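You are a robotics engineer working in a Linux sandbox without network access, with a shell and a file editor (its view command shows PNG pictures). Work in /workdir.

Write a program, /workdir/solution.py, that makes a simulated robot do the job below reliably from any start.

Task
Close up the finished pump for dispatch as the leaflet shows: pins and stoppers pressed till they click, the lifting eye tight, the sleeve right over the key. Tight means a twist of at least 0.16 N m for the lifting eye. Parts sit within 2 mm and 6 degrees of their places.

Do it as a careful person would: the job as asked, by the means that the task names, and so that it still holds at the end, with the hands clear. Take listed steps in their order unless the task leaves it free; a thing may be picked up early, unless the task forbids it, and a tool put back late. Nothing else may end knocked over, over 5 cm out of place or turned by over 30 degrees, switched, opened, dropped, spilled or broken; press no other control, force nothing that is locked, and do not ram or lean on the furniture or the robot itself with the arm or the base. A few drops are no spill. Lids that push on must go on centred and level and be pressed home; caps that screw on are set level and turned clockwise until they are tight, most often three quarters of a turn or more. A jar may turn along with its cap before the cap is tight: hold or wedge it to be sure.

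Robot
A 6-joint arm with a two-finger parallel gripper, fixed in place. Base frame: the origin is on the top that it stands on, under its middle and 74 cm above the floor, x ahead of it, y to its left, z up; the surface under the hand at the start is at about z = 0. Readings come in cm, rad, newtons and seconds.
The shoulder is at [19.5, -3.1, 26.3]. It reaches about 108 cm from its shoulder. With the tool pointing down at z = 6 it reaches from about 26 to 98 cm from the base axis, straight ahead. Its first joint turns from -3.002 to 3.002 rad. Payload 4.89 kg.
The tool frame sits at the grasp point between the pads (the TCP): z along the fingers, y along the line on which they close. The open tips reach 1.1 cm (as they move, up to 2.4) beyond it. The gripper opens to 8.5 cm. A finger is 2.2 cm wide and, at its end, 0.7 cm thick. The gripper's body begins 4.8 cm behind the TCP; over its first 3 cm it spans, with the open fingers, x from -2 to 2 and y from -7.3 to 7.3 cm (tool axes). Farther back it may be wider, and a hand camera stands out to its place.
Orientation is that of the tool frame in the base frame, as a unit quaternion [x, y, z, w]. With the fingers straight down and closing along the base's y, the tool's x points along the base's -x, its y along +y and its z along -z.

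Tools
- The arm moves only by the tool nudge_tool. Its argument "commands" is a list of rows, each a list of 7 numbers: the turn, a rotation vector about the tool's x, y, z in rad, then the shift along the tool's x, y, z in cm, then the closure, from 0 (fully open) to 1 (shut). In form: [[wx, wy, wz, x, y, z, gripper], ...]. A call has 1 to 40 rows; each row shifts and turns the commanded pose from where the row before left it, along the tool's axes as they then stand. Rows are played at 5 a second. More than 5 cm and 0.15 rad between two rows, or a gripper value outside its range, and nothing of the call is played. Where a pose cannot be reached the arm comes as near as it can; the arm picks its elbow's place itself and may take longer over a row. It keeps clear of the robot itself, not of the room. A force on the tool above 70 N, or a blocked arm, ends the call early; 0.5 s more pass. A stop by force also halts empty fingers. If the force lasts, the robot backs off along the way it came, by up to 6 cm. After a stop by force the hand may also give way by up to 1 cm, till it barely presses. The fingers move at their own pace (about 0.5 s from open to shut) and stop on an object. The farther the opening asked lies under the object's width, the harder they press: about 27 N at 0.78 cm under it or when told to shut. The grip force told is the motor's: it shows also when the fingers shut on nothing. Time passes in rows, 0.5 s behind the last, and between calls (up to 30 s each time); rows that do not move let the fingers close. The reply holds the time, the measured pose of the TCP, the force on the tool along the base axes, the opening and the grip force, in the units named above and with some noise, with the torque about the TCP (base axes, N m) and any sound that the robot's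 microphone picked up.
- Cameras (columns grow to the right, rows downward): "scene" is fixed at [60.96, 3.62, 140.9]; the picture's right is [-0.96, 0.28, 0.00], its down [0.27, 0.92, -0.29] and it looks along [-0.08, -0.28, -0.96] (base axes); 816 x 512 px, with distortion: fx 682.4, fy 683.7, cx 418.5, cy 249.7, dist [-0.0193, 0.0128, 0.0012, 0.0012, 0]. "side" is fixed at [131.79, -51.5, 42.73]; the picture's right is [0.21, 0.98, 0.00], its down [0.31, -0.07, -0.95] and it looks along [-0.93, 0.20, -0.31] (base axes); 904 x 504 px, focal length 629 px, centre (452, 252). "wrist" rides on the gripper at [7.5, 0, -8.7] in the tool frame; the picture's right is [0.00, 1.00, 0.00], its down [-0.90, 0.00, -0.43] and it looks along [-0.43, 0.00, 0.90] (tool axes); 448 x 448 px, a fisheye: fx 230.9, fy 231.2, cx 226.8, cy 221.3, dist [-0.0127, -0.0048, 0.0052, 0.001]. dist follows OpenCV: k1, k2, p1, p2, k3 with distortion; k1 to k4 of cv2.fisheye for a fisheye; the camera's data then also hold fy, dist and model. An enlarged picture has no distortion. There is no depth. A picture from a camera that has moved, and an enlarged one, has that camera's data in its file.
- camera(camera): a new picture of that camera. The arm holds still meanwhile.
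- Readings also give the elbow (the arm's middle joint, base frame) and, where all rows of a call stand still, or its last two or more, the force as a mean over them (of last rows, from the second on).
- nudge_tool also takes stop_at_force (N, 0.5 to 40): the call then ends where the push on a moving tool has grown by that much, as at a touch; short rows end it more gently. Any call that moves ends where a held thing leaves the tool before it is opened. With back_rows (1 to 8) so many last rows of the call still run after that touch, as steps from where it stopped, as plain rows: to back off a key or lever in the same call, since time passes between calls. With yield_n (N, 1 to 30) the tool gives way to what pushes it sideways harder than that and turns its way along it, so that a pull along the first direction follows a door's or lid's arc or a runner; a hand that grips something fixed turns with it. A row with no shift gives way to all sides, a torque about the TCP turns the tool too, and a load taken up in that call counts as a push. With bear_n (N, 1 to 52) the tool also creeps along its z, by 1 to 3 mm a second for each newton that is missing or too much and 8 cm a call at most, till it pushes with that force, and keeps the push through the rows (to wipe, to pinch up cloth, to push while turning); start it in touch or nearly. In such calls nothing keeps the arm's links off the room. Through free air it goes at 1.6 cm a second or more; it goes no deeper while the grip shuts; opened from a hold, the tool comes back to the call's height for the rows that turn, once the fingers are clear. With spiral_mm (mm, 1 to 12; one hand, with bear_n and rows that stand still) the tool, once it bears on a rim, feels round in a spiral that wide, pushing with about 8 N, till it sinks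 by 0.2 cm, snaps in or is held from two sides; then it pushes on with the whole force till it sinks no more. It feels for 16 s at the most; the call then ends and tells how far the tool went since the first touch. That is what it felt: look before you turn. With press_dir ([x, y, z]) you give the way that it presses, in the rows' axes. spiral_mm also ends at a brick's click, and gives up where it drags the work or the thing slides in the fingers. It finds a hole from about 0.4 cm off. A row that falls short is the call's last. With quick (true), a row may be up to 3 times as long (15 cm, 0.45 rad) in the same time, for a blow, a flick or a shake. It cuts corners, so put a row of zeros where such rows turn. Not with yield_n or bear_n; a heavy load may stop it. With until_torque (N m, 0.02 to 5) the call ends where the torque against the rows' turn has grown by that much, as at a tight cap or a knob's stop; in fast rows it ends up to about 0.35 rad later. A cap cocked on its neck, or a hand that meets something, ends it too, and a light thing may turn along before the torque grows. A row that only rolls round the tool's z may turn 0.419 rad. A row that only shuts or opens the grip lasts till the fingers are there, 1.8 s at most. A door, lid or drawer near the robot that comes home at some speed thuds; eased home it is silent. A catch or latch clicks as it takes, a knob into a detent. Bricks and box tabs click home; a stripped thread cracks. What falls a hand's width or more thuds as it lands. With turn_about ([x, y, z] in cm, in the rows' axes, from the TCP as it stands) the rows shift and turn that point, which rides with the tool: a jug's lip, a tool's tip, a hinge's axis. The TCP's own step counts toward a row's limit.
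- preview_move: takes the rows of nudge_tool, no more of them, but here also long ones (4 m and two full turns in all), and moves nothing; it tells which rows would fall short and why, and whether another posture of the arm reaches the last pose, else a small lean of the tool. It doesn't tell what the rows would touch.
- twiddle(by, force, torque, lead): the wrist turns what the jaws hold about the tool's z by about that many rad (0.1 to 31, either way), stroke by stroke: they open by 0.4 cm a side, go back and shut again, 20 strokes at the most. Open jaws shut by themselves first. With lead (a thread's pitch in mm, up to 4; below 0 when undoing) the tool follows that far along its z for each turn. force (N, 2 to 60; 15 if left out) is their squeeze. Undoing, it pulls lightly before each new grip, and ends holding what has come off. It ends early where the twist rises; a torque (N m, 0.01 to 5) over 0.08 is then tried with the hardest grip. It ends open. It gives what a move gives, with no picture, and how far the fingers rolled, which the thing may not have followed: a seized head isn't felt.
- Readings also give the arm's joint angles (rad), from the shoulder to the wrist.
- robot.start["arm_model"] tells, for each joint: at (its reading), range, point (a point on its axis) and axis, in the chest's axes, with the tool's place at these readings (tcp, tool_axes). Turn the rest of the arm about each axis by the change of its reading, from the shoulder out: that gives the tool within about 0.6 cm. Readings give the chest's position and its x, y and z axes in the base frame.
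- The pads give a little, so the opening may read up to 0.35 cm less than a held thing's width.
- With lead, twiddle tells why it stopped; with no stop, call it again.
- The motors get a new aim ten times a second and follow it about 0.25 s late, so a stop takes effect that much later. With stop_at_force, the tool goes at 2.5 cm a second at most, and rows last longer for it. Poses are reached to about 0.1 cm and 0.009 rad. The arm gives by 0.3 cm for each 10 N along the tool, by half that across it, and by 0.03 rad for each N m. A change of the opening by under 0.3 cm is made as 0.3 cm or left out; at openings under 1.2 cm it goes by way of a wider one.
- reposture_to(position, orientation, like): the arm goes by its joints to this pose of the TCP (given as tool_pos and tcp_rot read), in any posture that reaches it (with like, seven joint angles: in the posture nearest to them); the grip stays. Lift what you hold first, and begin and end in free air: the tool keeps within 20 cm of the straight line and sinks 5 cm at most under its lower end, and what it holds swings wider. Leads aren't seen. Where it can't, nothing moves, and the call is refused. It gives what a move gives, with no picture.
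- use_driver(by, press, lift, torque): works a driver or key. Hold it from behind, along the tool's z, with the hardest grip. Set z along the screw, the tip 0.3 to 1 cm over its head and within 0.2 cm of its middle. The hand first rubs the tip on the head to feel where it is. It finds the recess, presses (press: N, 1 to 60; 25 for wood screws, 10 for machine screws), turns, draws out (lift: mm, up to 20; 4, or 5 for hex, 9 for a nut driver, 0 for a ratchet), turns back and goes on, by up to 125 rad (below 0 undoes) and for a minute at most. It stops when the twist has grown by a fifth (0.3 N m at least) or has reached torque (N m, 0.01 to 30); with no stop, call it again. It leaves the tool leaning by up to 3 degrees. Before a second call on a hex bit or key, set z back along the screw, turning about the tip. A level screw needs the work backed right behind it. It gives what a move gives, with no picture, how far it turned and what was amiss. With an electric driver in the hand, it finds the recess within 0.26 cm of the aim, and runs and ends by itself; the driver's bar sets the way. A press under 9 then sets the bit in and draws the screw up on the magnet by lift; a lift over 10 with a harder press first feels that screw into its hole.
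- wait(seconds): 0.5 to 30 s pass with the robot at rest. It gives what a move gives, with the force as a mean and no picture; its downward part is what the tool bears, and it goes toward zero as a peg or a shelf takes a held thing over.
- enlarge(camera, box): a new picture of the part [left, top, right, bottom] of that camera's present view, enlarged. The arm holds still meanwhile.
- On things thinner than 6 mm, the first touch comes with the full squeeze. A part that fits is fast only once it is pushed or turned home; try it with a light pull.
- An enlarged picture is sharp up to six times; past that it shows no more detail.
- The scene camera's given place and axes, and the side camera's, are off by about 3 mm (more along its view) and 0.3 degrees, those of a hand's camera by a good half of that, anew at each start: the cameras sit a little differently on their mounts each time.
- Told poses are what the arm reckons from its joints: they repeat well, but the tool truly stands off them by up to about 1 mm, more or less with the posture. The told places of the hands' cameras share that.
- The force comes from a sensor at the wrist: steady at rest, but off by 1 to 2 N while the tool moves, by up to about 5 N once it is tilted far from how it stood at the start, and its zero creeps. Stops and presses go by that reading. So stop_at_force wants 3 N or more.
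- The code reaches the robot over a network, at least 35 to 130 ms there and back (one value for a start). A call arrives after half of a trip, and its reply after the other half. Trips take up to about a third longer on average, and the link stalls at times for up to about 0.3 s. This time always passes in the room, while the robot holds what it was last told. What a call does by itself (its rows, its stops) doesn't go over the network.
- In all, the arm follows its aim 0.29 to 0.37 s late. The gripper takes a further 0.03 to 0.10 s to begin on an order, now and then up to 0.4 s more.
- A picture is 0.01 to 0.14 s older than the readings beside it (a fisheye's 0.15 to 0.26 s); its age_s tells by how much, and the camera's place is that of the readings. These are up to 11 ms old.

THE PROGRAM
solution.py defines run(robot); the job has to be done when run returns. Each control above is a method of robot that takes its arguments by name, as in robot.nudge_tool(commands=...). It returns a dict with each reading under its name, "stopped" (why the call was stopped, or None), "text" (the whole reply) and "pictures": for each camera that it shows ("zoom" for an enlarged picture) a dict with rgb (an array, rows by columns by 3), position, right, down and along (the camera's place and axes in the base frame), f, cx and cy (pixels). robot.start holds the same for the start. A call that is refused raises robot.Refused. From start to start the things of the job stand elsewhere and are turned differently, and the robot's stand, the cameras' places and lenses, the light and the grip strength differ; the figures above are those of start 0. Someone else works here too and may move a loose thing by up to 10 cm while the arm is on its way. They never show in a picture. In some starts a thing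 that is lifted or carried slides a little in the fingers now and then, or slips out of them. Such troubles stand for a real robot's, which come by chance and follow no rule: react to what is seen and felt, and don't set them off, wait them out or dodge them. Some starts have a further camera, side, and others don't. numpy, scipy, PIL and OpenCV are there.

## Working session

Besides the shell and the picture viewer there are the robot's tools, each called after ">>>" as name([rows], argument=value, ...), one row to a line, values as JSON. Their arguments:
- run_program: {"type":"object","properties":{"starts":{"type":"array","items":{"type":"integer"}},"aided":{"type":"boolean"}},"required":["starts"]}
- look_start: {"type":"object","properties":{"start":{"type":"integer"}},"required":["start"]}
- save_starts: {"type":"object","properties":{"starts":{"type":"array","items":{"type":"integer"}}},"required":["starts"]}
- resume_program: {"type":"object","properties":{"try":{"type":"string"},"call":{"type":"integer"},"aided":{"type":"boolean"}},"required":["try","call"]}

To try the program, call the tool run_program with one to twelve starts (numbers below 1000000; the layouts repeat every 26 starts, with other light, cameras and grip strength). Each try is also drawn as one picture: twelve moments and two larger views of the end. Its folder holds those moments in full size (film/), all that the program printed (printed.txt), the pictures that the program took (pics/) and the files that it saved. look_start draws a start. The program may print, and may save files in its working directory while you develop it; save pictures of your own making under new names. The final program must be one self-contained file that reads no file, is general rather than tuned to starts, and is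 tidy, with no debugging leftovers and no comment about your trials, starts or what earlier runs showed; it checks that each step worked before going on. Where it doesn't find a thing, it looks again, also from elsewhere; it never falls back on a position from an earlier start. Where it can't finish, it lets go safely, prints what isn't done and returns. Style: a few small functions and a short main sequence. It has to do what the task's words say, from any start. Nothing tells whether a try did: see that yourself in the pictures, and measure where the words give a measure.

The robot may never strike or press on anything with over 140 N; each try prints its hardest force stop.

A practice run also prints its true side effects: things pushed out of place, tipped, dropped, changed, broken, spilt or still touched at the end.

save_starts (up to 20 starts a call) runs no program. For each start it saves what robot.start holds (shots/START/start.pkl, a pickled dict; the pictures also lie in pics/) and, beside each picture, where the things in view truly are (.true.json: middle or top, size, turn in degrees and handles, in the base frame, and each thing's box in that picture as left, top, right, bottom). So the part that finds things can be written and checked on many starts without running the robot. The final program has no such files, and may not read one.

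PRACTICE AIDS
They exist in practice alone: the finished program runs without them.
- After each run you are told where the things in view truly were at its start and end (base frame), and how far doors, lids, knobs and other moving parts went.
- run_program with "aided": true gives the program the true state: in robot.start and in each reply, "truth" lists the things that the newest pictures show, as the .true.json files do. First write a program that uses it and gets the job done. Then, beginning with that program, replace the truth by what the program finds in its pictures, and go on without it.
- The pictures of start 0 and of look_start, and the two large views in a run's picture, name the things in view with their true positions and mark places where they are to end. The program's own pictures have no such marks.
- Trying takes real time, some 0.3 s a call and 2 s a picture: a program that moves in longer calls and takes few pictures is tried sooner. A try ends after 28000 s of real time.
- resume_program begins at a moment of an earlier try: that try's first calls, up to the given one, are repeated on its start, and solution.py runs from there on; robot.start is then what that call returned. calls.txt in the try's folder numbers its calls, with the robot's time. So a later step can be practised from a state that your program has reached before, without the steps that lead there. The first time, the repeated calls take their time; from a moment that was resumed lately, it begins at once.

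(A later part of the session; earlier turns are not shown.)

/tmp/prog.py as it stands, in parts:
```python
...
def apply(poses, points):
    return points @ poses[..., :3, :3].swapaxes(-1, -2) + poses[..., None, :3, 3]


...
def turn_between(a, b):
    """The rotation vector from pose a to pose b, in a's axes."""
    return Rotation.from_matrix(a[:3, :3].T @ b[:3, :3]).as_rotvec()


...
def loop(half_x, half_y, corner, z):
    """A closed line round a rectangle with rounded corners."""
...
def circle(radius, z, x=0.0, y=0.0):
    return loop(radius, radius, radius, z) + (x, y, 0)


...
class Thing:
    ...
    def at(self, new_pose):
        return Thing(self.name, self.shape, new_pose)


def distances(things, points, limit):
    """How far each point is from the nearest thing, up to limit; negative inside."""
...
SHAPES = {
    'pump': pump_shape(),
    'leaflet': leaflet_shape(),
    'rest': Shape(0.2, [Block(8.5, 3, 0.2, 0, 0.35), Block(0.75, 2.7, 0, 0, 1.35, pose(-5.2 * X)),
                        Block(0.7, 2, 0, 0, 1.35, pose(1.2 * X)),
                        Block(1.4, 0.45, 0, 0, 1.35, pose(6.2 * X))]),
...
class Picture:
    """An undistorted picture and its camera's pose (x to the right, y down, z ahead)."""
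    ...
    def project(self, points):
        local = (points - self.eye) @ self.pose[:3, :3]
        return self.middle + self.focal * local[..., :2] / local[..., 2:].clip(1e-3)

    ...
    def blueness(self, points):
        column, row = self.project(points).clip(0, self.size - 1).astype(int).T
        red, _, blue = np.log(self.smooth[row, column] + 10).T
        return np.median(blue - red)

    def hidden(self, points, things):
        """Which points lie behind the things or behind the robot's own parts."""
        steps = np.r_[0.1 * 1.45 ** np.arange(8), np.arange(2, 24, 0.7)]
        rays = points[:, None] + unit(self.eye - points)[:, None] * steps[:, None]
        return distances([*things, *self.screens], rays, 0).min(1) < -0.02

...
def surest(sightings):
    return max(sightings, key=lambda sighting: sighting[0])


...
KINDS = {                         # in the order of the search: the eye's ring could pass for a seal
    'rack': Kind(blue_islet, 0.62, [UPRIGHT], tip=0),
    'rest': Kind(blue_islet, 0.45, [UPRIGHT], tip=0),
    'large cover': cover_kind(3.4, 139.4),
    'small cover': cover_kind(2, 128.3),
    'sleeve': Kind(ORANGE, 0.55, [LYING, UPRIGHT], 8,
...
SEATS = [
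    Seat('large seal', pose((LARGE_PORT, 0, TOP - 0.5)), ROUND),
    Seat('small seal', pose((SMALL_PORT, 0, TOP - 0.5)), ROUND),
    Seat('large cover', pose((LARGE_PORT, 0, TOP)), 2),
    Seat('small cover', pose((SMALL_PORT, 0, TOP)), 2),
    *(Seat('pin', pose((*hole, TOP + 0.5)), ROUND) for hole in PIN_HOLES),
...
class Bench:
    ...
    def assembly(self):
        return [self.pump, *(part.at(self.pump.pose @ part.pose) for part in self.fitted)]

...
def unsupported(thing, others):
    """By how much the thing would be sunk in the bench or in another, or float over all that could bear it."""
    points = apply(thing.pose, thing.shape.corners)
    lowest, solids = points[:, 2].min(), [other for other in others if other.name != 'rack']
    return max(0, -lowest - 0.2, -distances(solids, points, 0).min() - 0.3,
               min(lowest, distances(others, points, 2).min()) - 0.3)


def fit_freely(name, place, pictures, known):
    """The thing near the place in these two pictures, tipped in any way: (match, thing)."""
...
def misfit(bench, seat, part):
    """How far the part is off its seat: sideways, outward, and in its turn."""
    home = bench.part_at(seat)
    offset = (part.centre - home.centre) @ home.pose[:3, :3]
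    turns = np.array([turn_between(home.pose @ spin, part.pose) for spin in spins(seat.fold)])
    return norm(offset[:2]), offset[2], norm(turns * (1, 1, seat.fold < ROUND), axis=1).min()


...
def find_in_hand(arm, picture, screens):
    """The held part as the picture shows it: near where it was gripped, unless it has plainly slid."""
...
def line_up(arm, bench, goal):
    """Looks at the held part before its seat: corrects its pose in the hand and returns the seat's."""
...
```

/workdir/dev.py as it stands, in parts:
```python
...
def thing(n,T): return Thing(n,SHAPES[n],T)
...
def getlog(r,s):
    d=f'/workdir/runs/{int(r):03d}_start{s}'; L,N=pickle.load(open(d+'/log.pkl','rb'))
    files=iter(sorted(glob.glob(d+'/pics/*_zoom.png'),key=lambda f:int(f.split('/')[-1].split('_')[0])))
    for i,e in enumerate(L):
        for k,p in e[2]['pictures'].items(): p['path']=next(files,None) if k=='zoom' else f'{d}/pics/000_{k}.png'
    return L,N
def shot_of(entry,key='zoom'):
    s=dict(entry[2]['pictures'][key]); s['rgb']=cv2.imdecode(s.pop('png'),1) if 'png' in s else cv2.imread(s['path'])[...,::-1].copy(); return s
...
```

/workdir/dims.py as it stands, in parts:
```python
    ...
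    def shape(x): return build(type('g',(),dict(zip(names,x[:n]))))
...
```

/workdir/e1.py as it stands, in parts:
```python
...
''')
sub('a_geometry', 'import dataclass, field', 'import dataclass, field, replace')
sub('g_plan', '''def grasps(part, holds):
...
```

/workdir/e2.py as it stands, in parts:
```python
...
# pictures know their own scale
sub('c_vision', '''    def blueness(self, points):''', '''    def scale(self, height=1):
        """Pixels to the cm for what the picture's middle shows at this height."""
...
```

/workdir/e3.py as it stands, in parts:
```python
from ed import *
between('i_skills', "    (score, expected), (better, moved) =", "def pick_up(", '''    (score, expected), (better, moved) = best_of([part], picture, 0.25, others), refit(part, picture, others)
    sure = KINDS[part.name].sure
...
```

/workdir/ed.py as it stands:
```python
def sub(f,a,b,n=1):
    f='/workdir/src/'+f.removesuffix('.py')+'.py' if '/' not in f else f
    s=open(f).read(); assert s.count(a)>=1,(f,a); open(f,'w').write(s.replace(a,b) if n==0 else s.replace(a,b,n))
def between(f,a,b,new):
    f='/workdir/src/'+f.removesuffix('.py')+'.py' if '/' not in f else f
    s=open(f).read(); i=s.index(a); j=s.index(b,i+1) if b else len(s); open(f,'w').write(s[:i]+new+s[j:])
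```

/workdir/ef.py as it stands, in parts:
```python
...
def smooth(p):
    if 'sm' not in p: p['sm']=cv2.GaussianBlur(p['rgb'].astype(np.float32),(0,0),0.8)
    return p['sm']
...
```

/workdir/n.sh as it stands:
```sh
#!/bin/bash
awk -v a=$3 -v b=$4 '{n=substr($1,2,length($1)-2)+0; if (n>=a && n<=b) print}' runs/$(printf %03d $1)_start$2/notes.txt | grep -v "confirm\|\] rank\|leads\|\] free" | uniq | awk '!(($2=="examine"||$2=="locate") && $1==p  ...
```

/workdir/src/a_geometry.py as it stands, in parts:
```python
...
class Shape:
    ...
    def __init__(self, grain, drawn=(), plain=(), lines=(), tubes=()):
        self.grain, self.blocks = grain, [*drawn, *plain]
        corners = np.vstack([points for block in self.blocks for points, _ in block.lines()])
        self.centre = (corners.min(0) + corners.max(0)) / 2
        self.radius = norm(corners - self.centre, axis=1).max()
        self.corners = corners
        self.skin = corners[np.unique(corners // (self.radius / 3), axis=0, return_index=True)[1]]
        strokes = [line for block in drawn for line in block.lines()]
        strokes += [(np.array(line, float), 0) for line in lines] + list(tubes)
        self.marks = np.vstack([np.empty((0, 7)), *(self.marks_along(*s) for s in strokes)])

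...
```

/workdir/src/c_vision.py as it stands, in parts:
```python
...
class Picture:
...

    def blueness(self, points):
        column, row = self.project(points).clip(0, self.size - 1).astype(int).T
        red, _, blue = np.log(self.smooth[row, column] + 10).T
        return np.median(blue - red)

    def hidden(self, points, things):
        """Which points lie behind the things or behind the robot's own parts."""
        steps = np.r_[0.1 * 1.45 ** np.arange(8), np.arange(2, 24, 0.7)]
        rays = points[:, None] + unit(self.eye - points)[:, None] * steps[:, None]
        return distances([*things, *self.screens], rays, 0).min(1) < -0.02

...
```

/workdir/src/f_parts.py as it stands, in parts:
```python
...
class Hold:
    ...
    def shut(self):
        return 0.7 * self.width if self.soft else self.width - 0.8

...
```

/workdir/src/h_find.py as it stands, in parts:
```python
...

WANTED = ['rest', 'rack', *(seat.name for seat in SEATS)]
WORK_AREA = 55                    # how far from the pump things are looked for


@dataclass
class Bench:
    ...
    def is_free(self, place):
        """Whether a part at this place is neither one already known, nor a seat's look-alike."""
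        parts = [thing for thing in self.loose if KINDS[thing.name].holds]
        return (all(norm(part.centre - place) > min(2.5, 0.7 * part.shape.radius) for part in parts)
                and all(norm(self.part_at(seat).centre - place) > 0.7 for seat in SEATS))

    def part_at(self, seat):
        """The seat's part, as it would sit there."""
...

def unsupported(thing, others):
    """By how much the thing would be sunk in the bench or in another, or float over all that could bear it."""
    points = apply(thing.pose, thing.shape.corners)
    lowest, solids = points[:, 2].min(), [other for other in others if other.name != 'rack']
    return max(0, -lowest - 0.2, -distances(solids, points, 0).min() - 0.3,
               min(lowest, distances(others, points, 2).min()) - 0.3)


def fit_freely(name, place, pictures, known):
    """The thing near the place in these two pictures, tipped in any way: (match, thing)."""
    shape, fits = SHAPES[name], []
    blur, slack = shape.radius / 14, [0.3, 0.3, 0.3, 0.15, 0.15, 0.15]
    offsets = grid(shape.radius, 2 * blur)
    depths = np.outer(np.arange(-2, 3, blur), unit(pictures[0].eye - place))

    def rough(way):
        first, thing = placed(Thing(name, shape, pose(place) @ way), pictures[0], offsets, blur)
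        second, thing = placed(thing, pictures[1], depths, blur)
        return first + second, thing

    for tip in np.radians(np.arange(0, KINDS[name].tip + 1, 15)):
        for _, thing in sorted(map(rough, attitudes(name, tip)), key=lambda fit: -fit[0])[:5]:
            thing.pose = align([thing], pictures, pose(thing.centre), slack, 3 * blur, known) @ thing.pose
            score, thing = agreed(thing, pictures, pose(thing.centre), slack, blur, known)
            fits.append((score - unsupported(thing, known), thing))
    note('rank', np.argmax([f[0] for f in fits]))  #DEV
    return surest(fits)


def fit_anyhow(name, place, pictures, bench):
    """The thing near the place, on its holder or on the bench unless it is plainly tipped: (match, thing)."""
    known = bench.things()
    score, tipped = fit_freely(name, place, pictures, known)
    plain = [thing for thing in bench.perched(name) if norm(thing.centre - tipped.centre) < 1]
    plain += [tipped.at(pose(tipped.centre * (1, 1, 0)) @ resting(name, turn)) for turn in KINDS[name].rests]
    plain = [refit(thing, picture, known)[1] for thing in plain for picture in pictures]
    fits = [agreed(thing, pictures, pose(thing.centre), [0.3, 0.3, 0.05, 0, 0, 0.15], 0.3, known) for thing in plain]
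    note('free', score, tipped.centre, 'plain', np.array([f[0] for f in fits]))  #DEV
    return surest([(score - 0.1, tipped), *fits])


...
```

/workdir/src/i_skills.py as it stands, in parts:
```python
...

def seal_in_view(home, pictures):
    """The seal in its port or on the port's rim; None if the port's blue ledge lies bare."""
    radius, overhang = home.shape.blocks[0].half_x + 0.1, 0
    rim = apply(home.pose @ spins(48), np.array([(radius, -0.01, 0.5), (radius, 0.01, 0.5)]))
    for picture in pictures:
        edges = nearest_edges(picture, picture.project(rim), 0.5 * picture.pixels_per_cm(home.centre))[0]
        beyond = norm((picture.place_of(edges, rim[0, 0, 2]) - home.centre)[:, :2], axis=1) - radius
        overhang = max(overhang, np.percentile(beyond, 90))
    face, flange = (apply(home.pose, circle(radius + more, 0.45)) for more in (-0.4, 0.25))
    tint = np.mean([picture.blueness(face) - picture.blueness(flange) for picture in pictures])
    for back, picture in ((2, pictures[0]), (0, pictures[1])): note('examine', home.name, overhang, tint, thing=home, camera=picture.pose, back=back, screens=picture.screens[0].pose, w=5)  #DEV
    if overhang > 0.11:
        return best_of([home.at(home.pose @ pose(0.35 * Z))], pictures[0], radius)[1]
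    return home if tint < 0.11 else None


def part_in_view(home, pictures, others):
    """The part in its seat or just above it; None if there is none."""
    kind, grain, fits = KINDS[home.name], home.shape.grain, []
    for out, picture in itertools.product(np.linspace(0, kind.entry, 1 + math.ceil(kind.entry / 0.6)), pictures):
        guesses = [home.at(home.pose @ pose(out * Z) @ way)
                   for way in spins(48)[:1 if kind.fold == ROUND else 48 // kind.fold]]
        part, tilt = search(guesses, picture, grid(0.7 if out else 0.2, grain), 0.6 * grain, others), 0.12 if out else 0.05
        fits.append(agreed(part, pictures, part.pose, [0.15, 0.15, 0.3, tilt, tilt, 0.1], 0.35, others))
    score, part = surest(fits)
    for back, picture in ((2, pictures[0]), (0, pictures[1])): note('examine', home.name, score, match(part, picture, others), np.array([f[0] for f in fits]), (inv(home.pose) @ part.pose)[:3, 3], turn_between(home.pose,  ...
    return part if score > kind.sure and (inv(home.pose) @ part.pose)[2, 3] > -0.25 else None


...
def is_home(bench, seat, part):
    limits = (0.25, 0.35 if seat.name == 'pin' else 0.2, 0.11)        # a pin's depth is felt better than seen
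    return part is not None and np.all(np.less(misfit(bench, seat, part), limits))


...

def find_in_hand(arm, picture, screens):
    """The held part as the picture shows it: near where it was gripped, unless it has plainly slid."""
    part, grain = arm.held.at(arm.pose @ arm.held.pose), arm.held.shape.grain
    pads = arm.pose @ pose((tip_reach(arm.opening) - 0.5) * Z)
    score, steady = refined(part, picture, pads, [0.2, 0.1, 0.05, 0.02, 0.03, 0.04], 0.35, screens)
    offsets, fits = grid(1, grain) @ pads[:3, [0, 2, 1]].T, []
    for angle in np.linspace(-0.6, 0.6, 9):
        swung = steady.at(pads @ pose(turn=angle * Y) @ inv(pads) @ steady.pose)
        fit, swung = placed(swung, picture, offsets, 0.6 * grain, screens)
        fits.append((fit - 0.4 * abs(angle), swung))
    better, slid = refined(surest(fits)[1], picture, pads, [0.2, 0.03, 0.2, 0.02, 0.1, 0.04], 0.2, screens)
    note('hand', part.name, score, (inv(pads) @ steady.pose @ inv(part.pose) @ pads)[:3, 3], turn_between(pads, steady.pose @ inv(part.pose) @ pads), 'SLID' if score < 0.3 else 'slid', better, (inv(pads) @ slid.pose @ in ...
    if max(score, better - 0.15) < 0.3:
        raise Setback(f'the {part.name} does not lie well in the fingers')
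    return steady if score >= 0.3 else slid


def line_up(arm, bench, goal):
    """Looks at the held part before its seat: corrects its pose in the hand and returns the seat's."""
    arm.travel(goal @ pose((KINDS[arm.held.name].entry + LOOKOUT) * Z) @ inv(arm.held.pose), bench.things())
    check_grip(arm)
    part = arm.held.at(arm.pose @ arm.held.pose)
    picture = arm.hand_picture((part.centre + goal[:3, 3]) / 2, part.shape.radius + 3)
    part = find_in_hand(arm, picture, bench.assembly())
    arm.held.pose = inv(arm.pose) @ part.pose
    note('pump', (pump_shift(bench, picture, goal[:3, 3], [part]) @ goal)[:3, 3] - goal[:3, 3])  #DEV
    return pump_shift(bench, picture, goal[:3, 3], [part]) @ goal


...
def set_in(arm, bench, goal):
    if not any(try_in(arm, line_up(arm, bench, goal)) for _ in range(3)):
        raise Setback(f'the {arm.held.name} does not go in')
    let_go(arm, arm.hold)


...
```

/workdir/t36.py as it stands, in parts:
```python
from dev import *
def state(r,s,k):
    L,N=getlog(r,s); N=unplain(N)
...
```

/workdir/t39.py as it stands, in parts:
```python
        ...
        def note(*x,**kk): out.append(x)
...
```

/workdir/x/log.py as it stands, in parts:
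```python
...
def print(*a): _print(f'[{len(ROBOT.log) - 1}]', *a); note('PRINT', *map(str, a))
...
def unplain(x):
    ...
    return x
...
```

View /workdir/v/a.png

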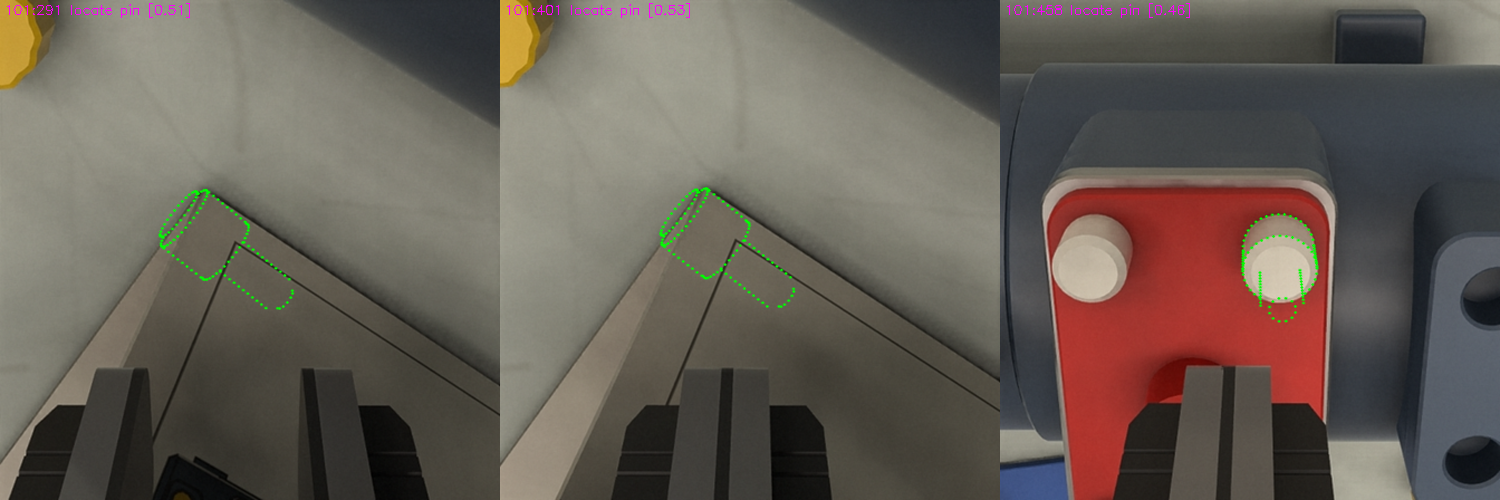

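```bash
cd /workdir && export OPENBLAS_NUM_THREADS=1 && cat > /tmp/e.py <<'EOF'
from ed import *
sub('a_geometry','''        self.corners = corners
''','''        self.corners = corners
        self.cores = np.reshape([b.at[:3] @ (0, 0, (b.bottom + b.top) / 2, 1) for b in self.blocks if not b.bore], (-1, 3))
''')
between('h_find','def unsupported(','def fit_freely(','''def unsupported(thing, others):
    """By how much the thing would be sunk in the bench or in another, or float over all that could bear it."""
    points, cores = apply(thing.pose, thing.shape.corners), apply(thing.pose, thing.shape.cores)
    lowest, solids = points[:, 2].min(), [other for other in others if other.name != 'rack']
    return max(-lowest - 0.2, -distances(solids, points, 0).min() - 0.3, -2 * distances(solids, cores, 0).min(initial=0),
               min(lowest, distances(others, points, 2).min()) - 0.3)


''')
sub('h_find','''    return surest([(score - 0.1, tipped), *fits])''','''    return surest([(score - 0.1, tipped), *((fit - unsupported(thing, known), thing) for fit, thing in fits)])''')
sub('h_find','''        """Whether a part at this place is neither one already known, nor a seat's look-alike."""
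''','''        """Whether a part at this place is not one already known, nor a seat's or a proven look-alike."""
''')
sub('h_find','''for seat in SEATS))

''','''for seat in SEATS)
                and sum(norm(mistake - place) < 1 for mistake in self.mistakes) < 3)

''')
sub('f_parts','else self.width - 0.8','else 0.9 * self.width - 0.8')
between('c_vision','    def blueness(','    def hidden(','''    def colour(self, points):
        """The logarithms of red, green and blue that are typical of these points."""
        column, row = self.project(points).clip(0, self.size - 1).astype(int).T
        return np.median(np.log(self.smooth[row, column] + 10), 0)

''')
sub('i_skills','''def seal_in_view(home, pictures):''','''def contrast(pictures, home, inner, outer):
    """By how much red, green and blue are lighter on the inner line than on the outer, at this seat."""
    return np.mean([p.colour(apply(home.pose, inner)) - p.colour(apply(home.pose, outer)) for p in pictures], 0)


def seal_in_view(home, pictures):''')
between('i_skills','    face, flange = ','    for back, picture in','''    tint = contrast(pictures, home, circle(radius - 0.4, 0.45), circle(radius + 0.25, 0.45)) @ (-1, 0, 1)
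''')
sub('i_skills','''    kind, grain, fits = KINDS[home.name], home.shape.grain, []
''','''    kind, grain, fits = KINDS[home.name], home.shape.grain, []
    if home.name == 'key': note('keyway', contrast(pictures, home, loop(1.4, 0.2, 0.2, 0.6), loop(2.2, 1.1, 1, 0)).mean())  #DEV
    if home.name == 'key' and contrast(pictures, home, loop(1.4, 0.2, 0.2, 0.6), loop(2.2, 1.1, 1, 0)).mean() > 0:
        return None                                   # the bare keyway has the key's outline, but is light
''')
between('i_skills','    limits = (0.25, 0.35 if','    return part is not None and np.all(np.less(misfit(bench, seat, part), limits))','''    limits = (0.25, 0.35 if seat.name in ('pin', 'sleeve') else 0.2, 0.11)        # these are felt home
''')
sub('i_skills','''def find_in_hand(arm, picture, screens):
    """The held part as the picture shows it: near where it was gripped, unless it has plainly slid."""''','''def find_in_hand(arm, picture, screens, trust):
    """The held part in the picture: near where it was, unless having slid fits better by more than trust."""''')
sub('i_skills','''    return steady if score >= 0.3 else slid
''','''    return slid if score < 0.3 or better - 0.8 * norm(turn_between(steady.pose, slid.pose)) > score + trust else steady
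''')
sub('i_skills',"'SLID' if score < 0.3 else 'slid'","'SLID' if score < 0.3 or better - 0.8 * norm(turn_between(steady.pose, slid.pose)) > score + trust else 'slid'")
sub('i_skills','def line_up(arm, bench, goal):','def line_up(arm, bench, goal, trust):')
sub('i_skills','find_in_hand(arm, picture, bench.assembly())','find_in_hand(arm, picture, bench.assembly(), trust)')
sub('i_skills','line_up(arm, bench, goal)) for _ in range(3)):','line_up(arm, bench, goal, trust)) for trust in (0.17, 0.06, 0.06)):')
EOF
python /tmp/e.py; cat t39.py; python - <<'EOF'
from vw import *
# the seals' tint, old against new
for d in sorted(glob.glob('runs/03[14]_start*')):
    r,s=int(d[5:8]),int(d.split('start')[1]); L,N=getlog(r,s); N=unplain(N)
    N2=[(i,a,k) for i,a,k in N if a[0]=='examine' and 'seal' in a[1]]; o=[]
    for j in range(0,len(N2),2):
        P=[Picture(shot_of(L[[j for j in range(i,0,-1) if L[j][0]=='enlarge'][k['back']//2]]),k['camera']) for i,a,k in N2[j:j+2]]
        i,a,k=N2[j]; home=k['thing']; radius=SHAPES[home.name].blocks[0].half_x+0.1
        o.append('%.2f/%.2f%s'%(a[3],contrast(P, home, circle(radius - 0.4, 0.45), circle(radius + 0.25, 0.45)) @ (-1, 0, 1),'^'*int(a[2]>0.11)))
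    print(s,*o)
EOF
```

```text
"""re-scores the logged two-view fits"""
from dev import *
from vw import pictures
from t36 import state
import sys
def bench_at(r,s,call):
    L,N=getlog(r,s); N=unplain(N)
    st=[k['state'] for i,a,k in N if 'state' in k and i<=call]
    return (Bench(**st[-1]['bench']), [a[1] for i,a,k in N if 'state' in k and i<=call][-1]) if st else (None,None)
def pairs(r,s,tag):
    P=[(i,a,k,p) for i,a,k,p in pictures(r,s) if a[0]==tag]
    return [(P[j][0],P[j][1],P[j][2],[P[j][3],P[j+1][3]]) for j in range(0,len(P)-1,2)]
if __name__=='__main__':
  r,s,tag,name=int(sys.argv[1]),int(sys.argv[2]),sys.argv[3],sys.argv[4]; lim=int(sys.argv[5]) if len(sys.argv)>5 else 99
  for i,a,k,ps in [x for x in pairs(r,s,tag) if x[1][1]==name][:lim]:
    b,seat=bench_at(r,s,i+2)
    if b is None: continue
    t=time.time()
    if tag=='examine':
        seat=seat if SEATS[seat].name==name else seat-1
        home=b.part_at(SEATS[seat]); out=[]
        def note(*x,**kk): out.append(x)
        globals()['note']=note; import dev; dev.note=note
        part=part_in_view(home,ps,[x for x in b.assembly() if norm(x.centre-home.centre)>0.5]); print(i,'old',round(a[2],2),a[5],'new',round(out[0][2],2),out[0][5],out[0][6],'%.0fs'%(time.time()-t))
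    else:
        b.loose=[x for x in b.loose if x.name!=name]
        sc,th=fit_anyhow(name,k['lead'],ps,b); print(i,'old',round(a[2],2),a[3].round(2),'new',round(sc,2),th.centre.round(2),th.pose[:3,2].round(2),'%.0fs'%(time.time()-t))
78 0.01/-0.00^ 0.00/-0.00 0.01/0.02
79 0.21/0.21 0.01/0.01 0.01/0.01
80 -0.00/0.01 -0.01/-0.01
81 0.01/0.01 0.01/0.01
82 0.22/0.22 0.01/0.02 0.02/0.02
83 0.21/0.21 0.01/0.01 0.01/0.01
84 0.01/0.02 0.01/0.00
85 0.00/0.01 0.01/0.01
86 -0.00/0.01 0.01/0.02
87 0.01/0.01 0.01/0.00
88 -0.02/-0.02 -0.01/-0.01
89 0.01/0.01 0.01/0.01
100 0.01/0.01 0.02/0.01
101 -0.00/-0.01 0.00/0.00
90 0.01/0.01 0.02/0.01
91 0.01/0.01 0.02/0.01
92 0.01/0.00 0.01/0.00
93 0.22/0.21 0.01/0.01 0.01/0.01
94 0.00/0.01 0.01/0.01
95 0.01/0.01 0.01/0.00
96 0.01/0.00 0.01/0.01
97 0.00/-0.00 0.00/0.01
98 0.01/0.01 0.01/0.01
99 0.01/0.01 0.02/0.02
```

```bash
cd /workdir && export OPENBLAS_NUM_THREADS=1 && (timeout 500 python t39.py 34 101 locate pin > /tmp/a.txt & (timeout 250 python t39.py 34 101 locate eye 12; timeout 100 python t39.py 34 93 locate 'large seal';  timeout 100 python t39.py 34 92 locate pin; timeout 100 python t39.py 34 94 locate stopper) > /tmp/b.txt; wait); cat /tmp/a.txt /tmp/b.txt
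```

```text
109 old 0.57 [71.94 21.25  0.7 ] new 0.28 [71.96 20.85  1.78] [ 0.92 -0.08 -0.38] 7s
289 old 0.51 [71.91 21.27  0.7 ] new 0.15 [72.83 21.05  3.  ] [-0.09 -0.95 -0.31] 8s
295 old 0.67 [78.32 10.74  0.66] new 0.67 [78.32 10.74  0.66] [ 0.09 -1.    0.  ] 6s
314 old 0.64 [87.96 14.33  0.71] new 0.64 [87.96 14.33  0.71] [-0.48  0.88  0.  ] 6s
357 old 0.7 [90.39 22.04  0.71] new 0.7 [90.39 22.04  0.71] [-0.84 -0.55  0.  ] 6s
399 old 0.53 [71.93 21.26  0.7 ] new 0.14 [72.81 21.08  2.85] [-0.09 -0.84 -0.53] 7s
416 old 0.52 [71.91 21.25  0.7 ] new 0.15 [71.98 20.75  1.38] [ 0.98  0.14 -0.14] 7s
433 old 0.53 [71.95 21.28  0.7 ] new 0.14 [72.02 20.75  1.44] [ 0.98  0.13 -0.15] 7s
450 old 0.14 [70.76 20.94  1.32] new 0.14 [70.76 20.94  1.32] [0.79 0.02 0.61] 7s
456 old 0.46 [69.01 13.97 14.98] new 0.17 [69.28 14.32 14.81] [-0.24 -0.67  0.7 ] 7s
460 old 0.23 [77.3  18.57  0.72] new 0.02 [77.6  18.39  1.04] [ 0.64  0.03 -0.77] 6s
464 old 0.19 [73.55 13.05 12.91] new 0.03 [73.38 13.12 14.02] [ 0.27 -0.62 -0.74] 6s
492 old 0.73 [90.7  22.56  0.73] new 0.73 [90.7  22.56  0.73] [ 0.02 -1.    0.  ] 6s
594 old 0.15 [73.82  8.09 15.67] new 0.02 [73.66  9.08 14.67] [-0.   -0.98 -0.18] 20s
598 old 0.12 [67.77  5.5  14.98] new 0.09 [65.04  7.18 14.84] [ 0.48  0.55 -0.68] 21s
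602 old 0.12 [65.07  6.64 16.3 ] new 0.12 [65.07  6.64 16.3 ] [ 0.2   0.13 -0.97] 20s
640 old 0.54 [78.41 12.91  0.96] new 0.54 [78.41 12.91  0.96] [ 0.31  0.93 -0.21] 17s
667 old 0.21 [78.75 13.37  1.03] new 0.21 [78.75 13.37  1.03] [-0.05  0.94 -0.34] 17s
671 old -0.0 [86.71 27.16  0.95] new -0.0 [86.71 27.16  0.95] [-0.79  0.58 -0.21] 18s
675 old 0.25 [76.21 15.59  0.95] new 0.25 [76.21 15.59  0.95] [-0.97  0.12 -0.21] 19s
707 old 0.5 [78.27 13.99  0.95] new 0.5 [78.27 13.99  0.95] [ 0.23  0.95 -0.21] 18s
726 old 0.67 [84.03 30.55  0.95] new 0.67 [84.03 30.55  0.95] [ 0.45 -0.87 -0.21] 18s
84 old 0.97 [ 61.18 -22.58   1.62] new 0.96 [ 61.18 -22.58   1.62] [0. 0. 1.] 7s
263 old 0.66 [109.13 -20.09   0.7 ] new 0.66 [109.13 -20.09   0.7 ] [-0.98 -0.19  0.  ] 6s
339 old 0.71 [69.79 -7.21  0.99] new 0.71 [69.79 -7.21  0.99] [ 0.04 -1.    0.  ] 8s
365 old 0.91 [93.04 13.58  1.11] new 0.91 [93.04 13.58  1.11] [0. 0. 1.] 7s
410 old 0.9 [74.16 -6.48  1.1 ] new 0.9 [74.16 -6.48  1.1 ] [0. 0. 1.] 6s
```

```bash
cd /workdir && ./n.sh 34 95 225 300 150; ./n.sh 34 95 512 560 150; ./n.sh 34 100 560 640 150
```

```text
[231] press -0.01 [-0.9 -0.3  1.9] True True 0.0
[236] examine pin 0.85 0.8 [0.85 0.85 0.46 0.53 0.43 0.32 0.23 0.33] [ 0.02  0.02 -0.  ] [-0. -0.  0.]
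[236] STATE 9 pin 84
[236] PLAN pin 12.92 False [ 65.78 -69.91   0.7 ] width 2.85 tilts [0. 0.]
[239] hover pin 0.8 [ 0.16 -0.04  0.  ]  0.8 1.0
[241] gripped 3.81 0.1 2.85 [ 0.02  0.06 -1.2 ] False
[243] PRINT pin: the fingers missed the pin
[247] examine pin 0.05 -0.03 [-0.    0.05  0.03  0.05  0.02  0.04 -0.12  0.  ] [ 0.44 -0.52  0.58] [-0.05 -0.05 -0.  ]
[261] locate pin 0.7 [ 65.92 -69.95   0.71] [ 0.57 -0.82  0.  ]
[261] SURVEY 0 lacks [] 108
[261] PLAN pin 13.32 False [ 65.92 -69.95   0.71] width 2.85 tilts [30. 30.]
[265] hover pin 0.75 [ 0.   -0.01 -0.  ]  0.75 1.0
[268] gripped 3.81 0.0 2.85 [ 0.16  0.13 -0.52] False
[270] PRINT pin: the fingers missed the pin
[274] examine pin 0.06 -0.01 [ 0.06  0.05 -0.03  0.01 -0.01  0.06  0.03 -0.01] [ 0.1  -0.74  1.16] [ 0.03 -0.05 -0.02]
[288] locate pin 0.7 [ 65.94 -69.95   0.7 ] [ 0.58 -0.82  0.  ]
[288] SURVEY 0 lacks [] 131
[288] PLAN pin 11.99 False [ 65.94 -69.95   0.7 ] width 2.85 tilts [0. 0.]
[291] hover pin 0.82 [-0.01 -0.    0.  ]  0.82 1.0
[295] gripped 2.86 28.3 2.85 [ 0.05  0.03 -0.03] True
[515] examine key 0.87 0.87 [0.87 0.85 0.86 0.53] [ 0.06 -0.03 -0.02] [-0.01  0.    0.01]
[515] STATE 14 sleeve 193
[518] mouth -0.06 -0.0 -0.58
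[518] PRINT sleeve: the sleeve is not where it was
[522] examine sleeve 0.15 0.02 [ 0.09  0.13  0.11  0.15  0.01  0.13  0.01  0.   -0.14 -0.12 -0.13 -0.14 -0.18 -0.15 -0.17 -0.17  0.03  0.01  0.01  0.0
[530] locate sleeve 0.02 [32.4  -9.57  3.15] [0. 0. 1.]
[536] locate sleeve 0.93 [33.12  3.53  2.52] [0.63 0.78 0.  ]
[536] SURVEY 0 lacks [] 233
[538] mouth 0.78 0.16 -0.55
[538] PLAN sleeve 9.12 False [33.05  3.49  2.52] width 6.3 tilts [15. 15.]
[541] hover sleeve 0.96 [ 0.02  0.04 -0.  ]  0.96 1.0
[545] gripped 6.29 28.2 6.3 [-0.    0.15 -0.05] True
[557] locate sleeve 0.92 [ 66.22 -55.55   2.5 ] [ 0. -1.  0.]
[559] mouth 0.78 0.16 -0.7
[559] PLAN sleeve 1.74 True [ 66.2  -55.51   2.5 ] width 5 tilts [ 0. 45.]
[566] press -0.03 [-6.6  1.6 24.4] False True 0.0
[571] examine stopper 0.89 0.88 [0.89 0.89 0.89 0.89 0.46 0.56] [-0.01  0.04 -0.01] [ 0.01 -0.    0.  ]
[571] STATE 12 eye 302
[571] PLAN eye 12.91 False [103.53 -18.02   0.95] width 5.3 tilts [30. 30.]
[574] hover eye 0.74 [-0.16  0.07  0.  ]  0.74 1.0
[578] gripped 4.48 0.2 5.3 [-0.04 -0.12  0.03] True
[580] PRINT eye: the fingers missed the eye
[584] examine eye 0.14 0.19 [ 0.13  0.14 -0.02 -0.01 -0.06 -0.05 -0.07 -0.09] [ 0.16 -0.18 -0.12] [0.08 0.02 2.98]
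[595] locate eye 0.63 [103.88 -18.38   0.93] [-0.3   0.93 -0.21]
[595] SURVEY 0 lacks [] 332
[595] PLAN eye 7.86 False [103.88 -18.38   0.93] width 3.8 tilts [30. 30.]
[598] hover eye 0.74 [-0.04  0.06  0.  ]  0.74 1.0
[602] gripped 3.56 25.1 3.8 [ 0.04 -0.02  0.08] True
[614] locate eye 0.63 [52.1   6.75  0.95] [ 0.98  0.04 -0.21]
[614] PLAN eye 2.06 True [52.1   6.75  0.95] width 3.8 tilts [53. 49.]
[617] hover eye 0.7 [ 0.  0. -0.]  0.7 1.0
[621] gripped 3.75 41.7 3.8 [-0.05 -0.03 -0.08] True
[624] hand eye 0.52 [0.05 0.01 0.01] [ 0.  0. -0.] slid 0.55 [-0.05  0.01  0.19] [ 0.    0.01 -0.  ] 41.6
[624] pump [-0.01  0.    0.04]
[627] in [-0.13  0.01  0.99] 0.8 [-0.8 -0.7  1.8] True False 42.0
[633] examine eye 0.61 0.6 [0.21 0.23 0.32 0.37 0.61 0.61 0.3  0.31] [0.01 0.03 0.88] [-0.    0.    1.46]
[639] stroke [60.81 -9.55 18.8 ] 0.89 [-2.7 -3.5  4.2] [0.11 0.07 0.06] 
```

```bash
cd /workdir && cat build.sh && wc -l src/* && ls
```

```text
#!/bin/bash
# build.sh [extra files]: concatenates the modules (and development extras) into solution.py
cd /workdir; cat src/[a-w]_*.py "$@" > solution.py; python -m py_compile solution.py && wc -l solution.py
  176 src/a_geometry.py
  103 src/b_models.py
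  266 src/c_vision.py
  187 src/d_body.py
  108 src/e_arm.py
  148 src/f_parts.py
  163 src/g_plan.py
  376 src/h_find.py
  394 src/i_skills.py
 1921 total
__pycache__
b_.py
build.sh
cal12.pkl
cal6.pkl
cl.py
cv.py
dev.py
dims.py
e1.py
e2.py
e3.py
ed.py
ef.py
eye.pkl
fix.pkl
lay.pkl
lay.py
leaf12.pkl
lg.py
lgv.py
mk.py
mk2.py
n.sh
nt.sh
old
pics
q.py
runs
sh.py
shots
solution.py
sq.py
src
start0
t1.py
t10.py
t11.py
t12.py
t13.py
t14.py
t15.py
t16.py
t17.py
t18.py
t19.py
t2.py
t20.py
t21.py
t22.py
t23.py
t24.py
t25.py
t26.py
t27.py
t28.py
t29.py
t3.py
t30.py
t31.py
t32.py
t33.py
t34.py
t35.py
t36.py
t37.py
t38.py
t39.py
t4.py
t40.py
t41.py
t42.py
t43.py
t44.py
t45.py
t5.py
t6.py
t7.py
t8.py
t9.py
tools.py
v
vw.py
x
zs.py
```

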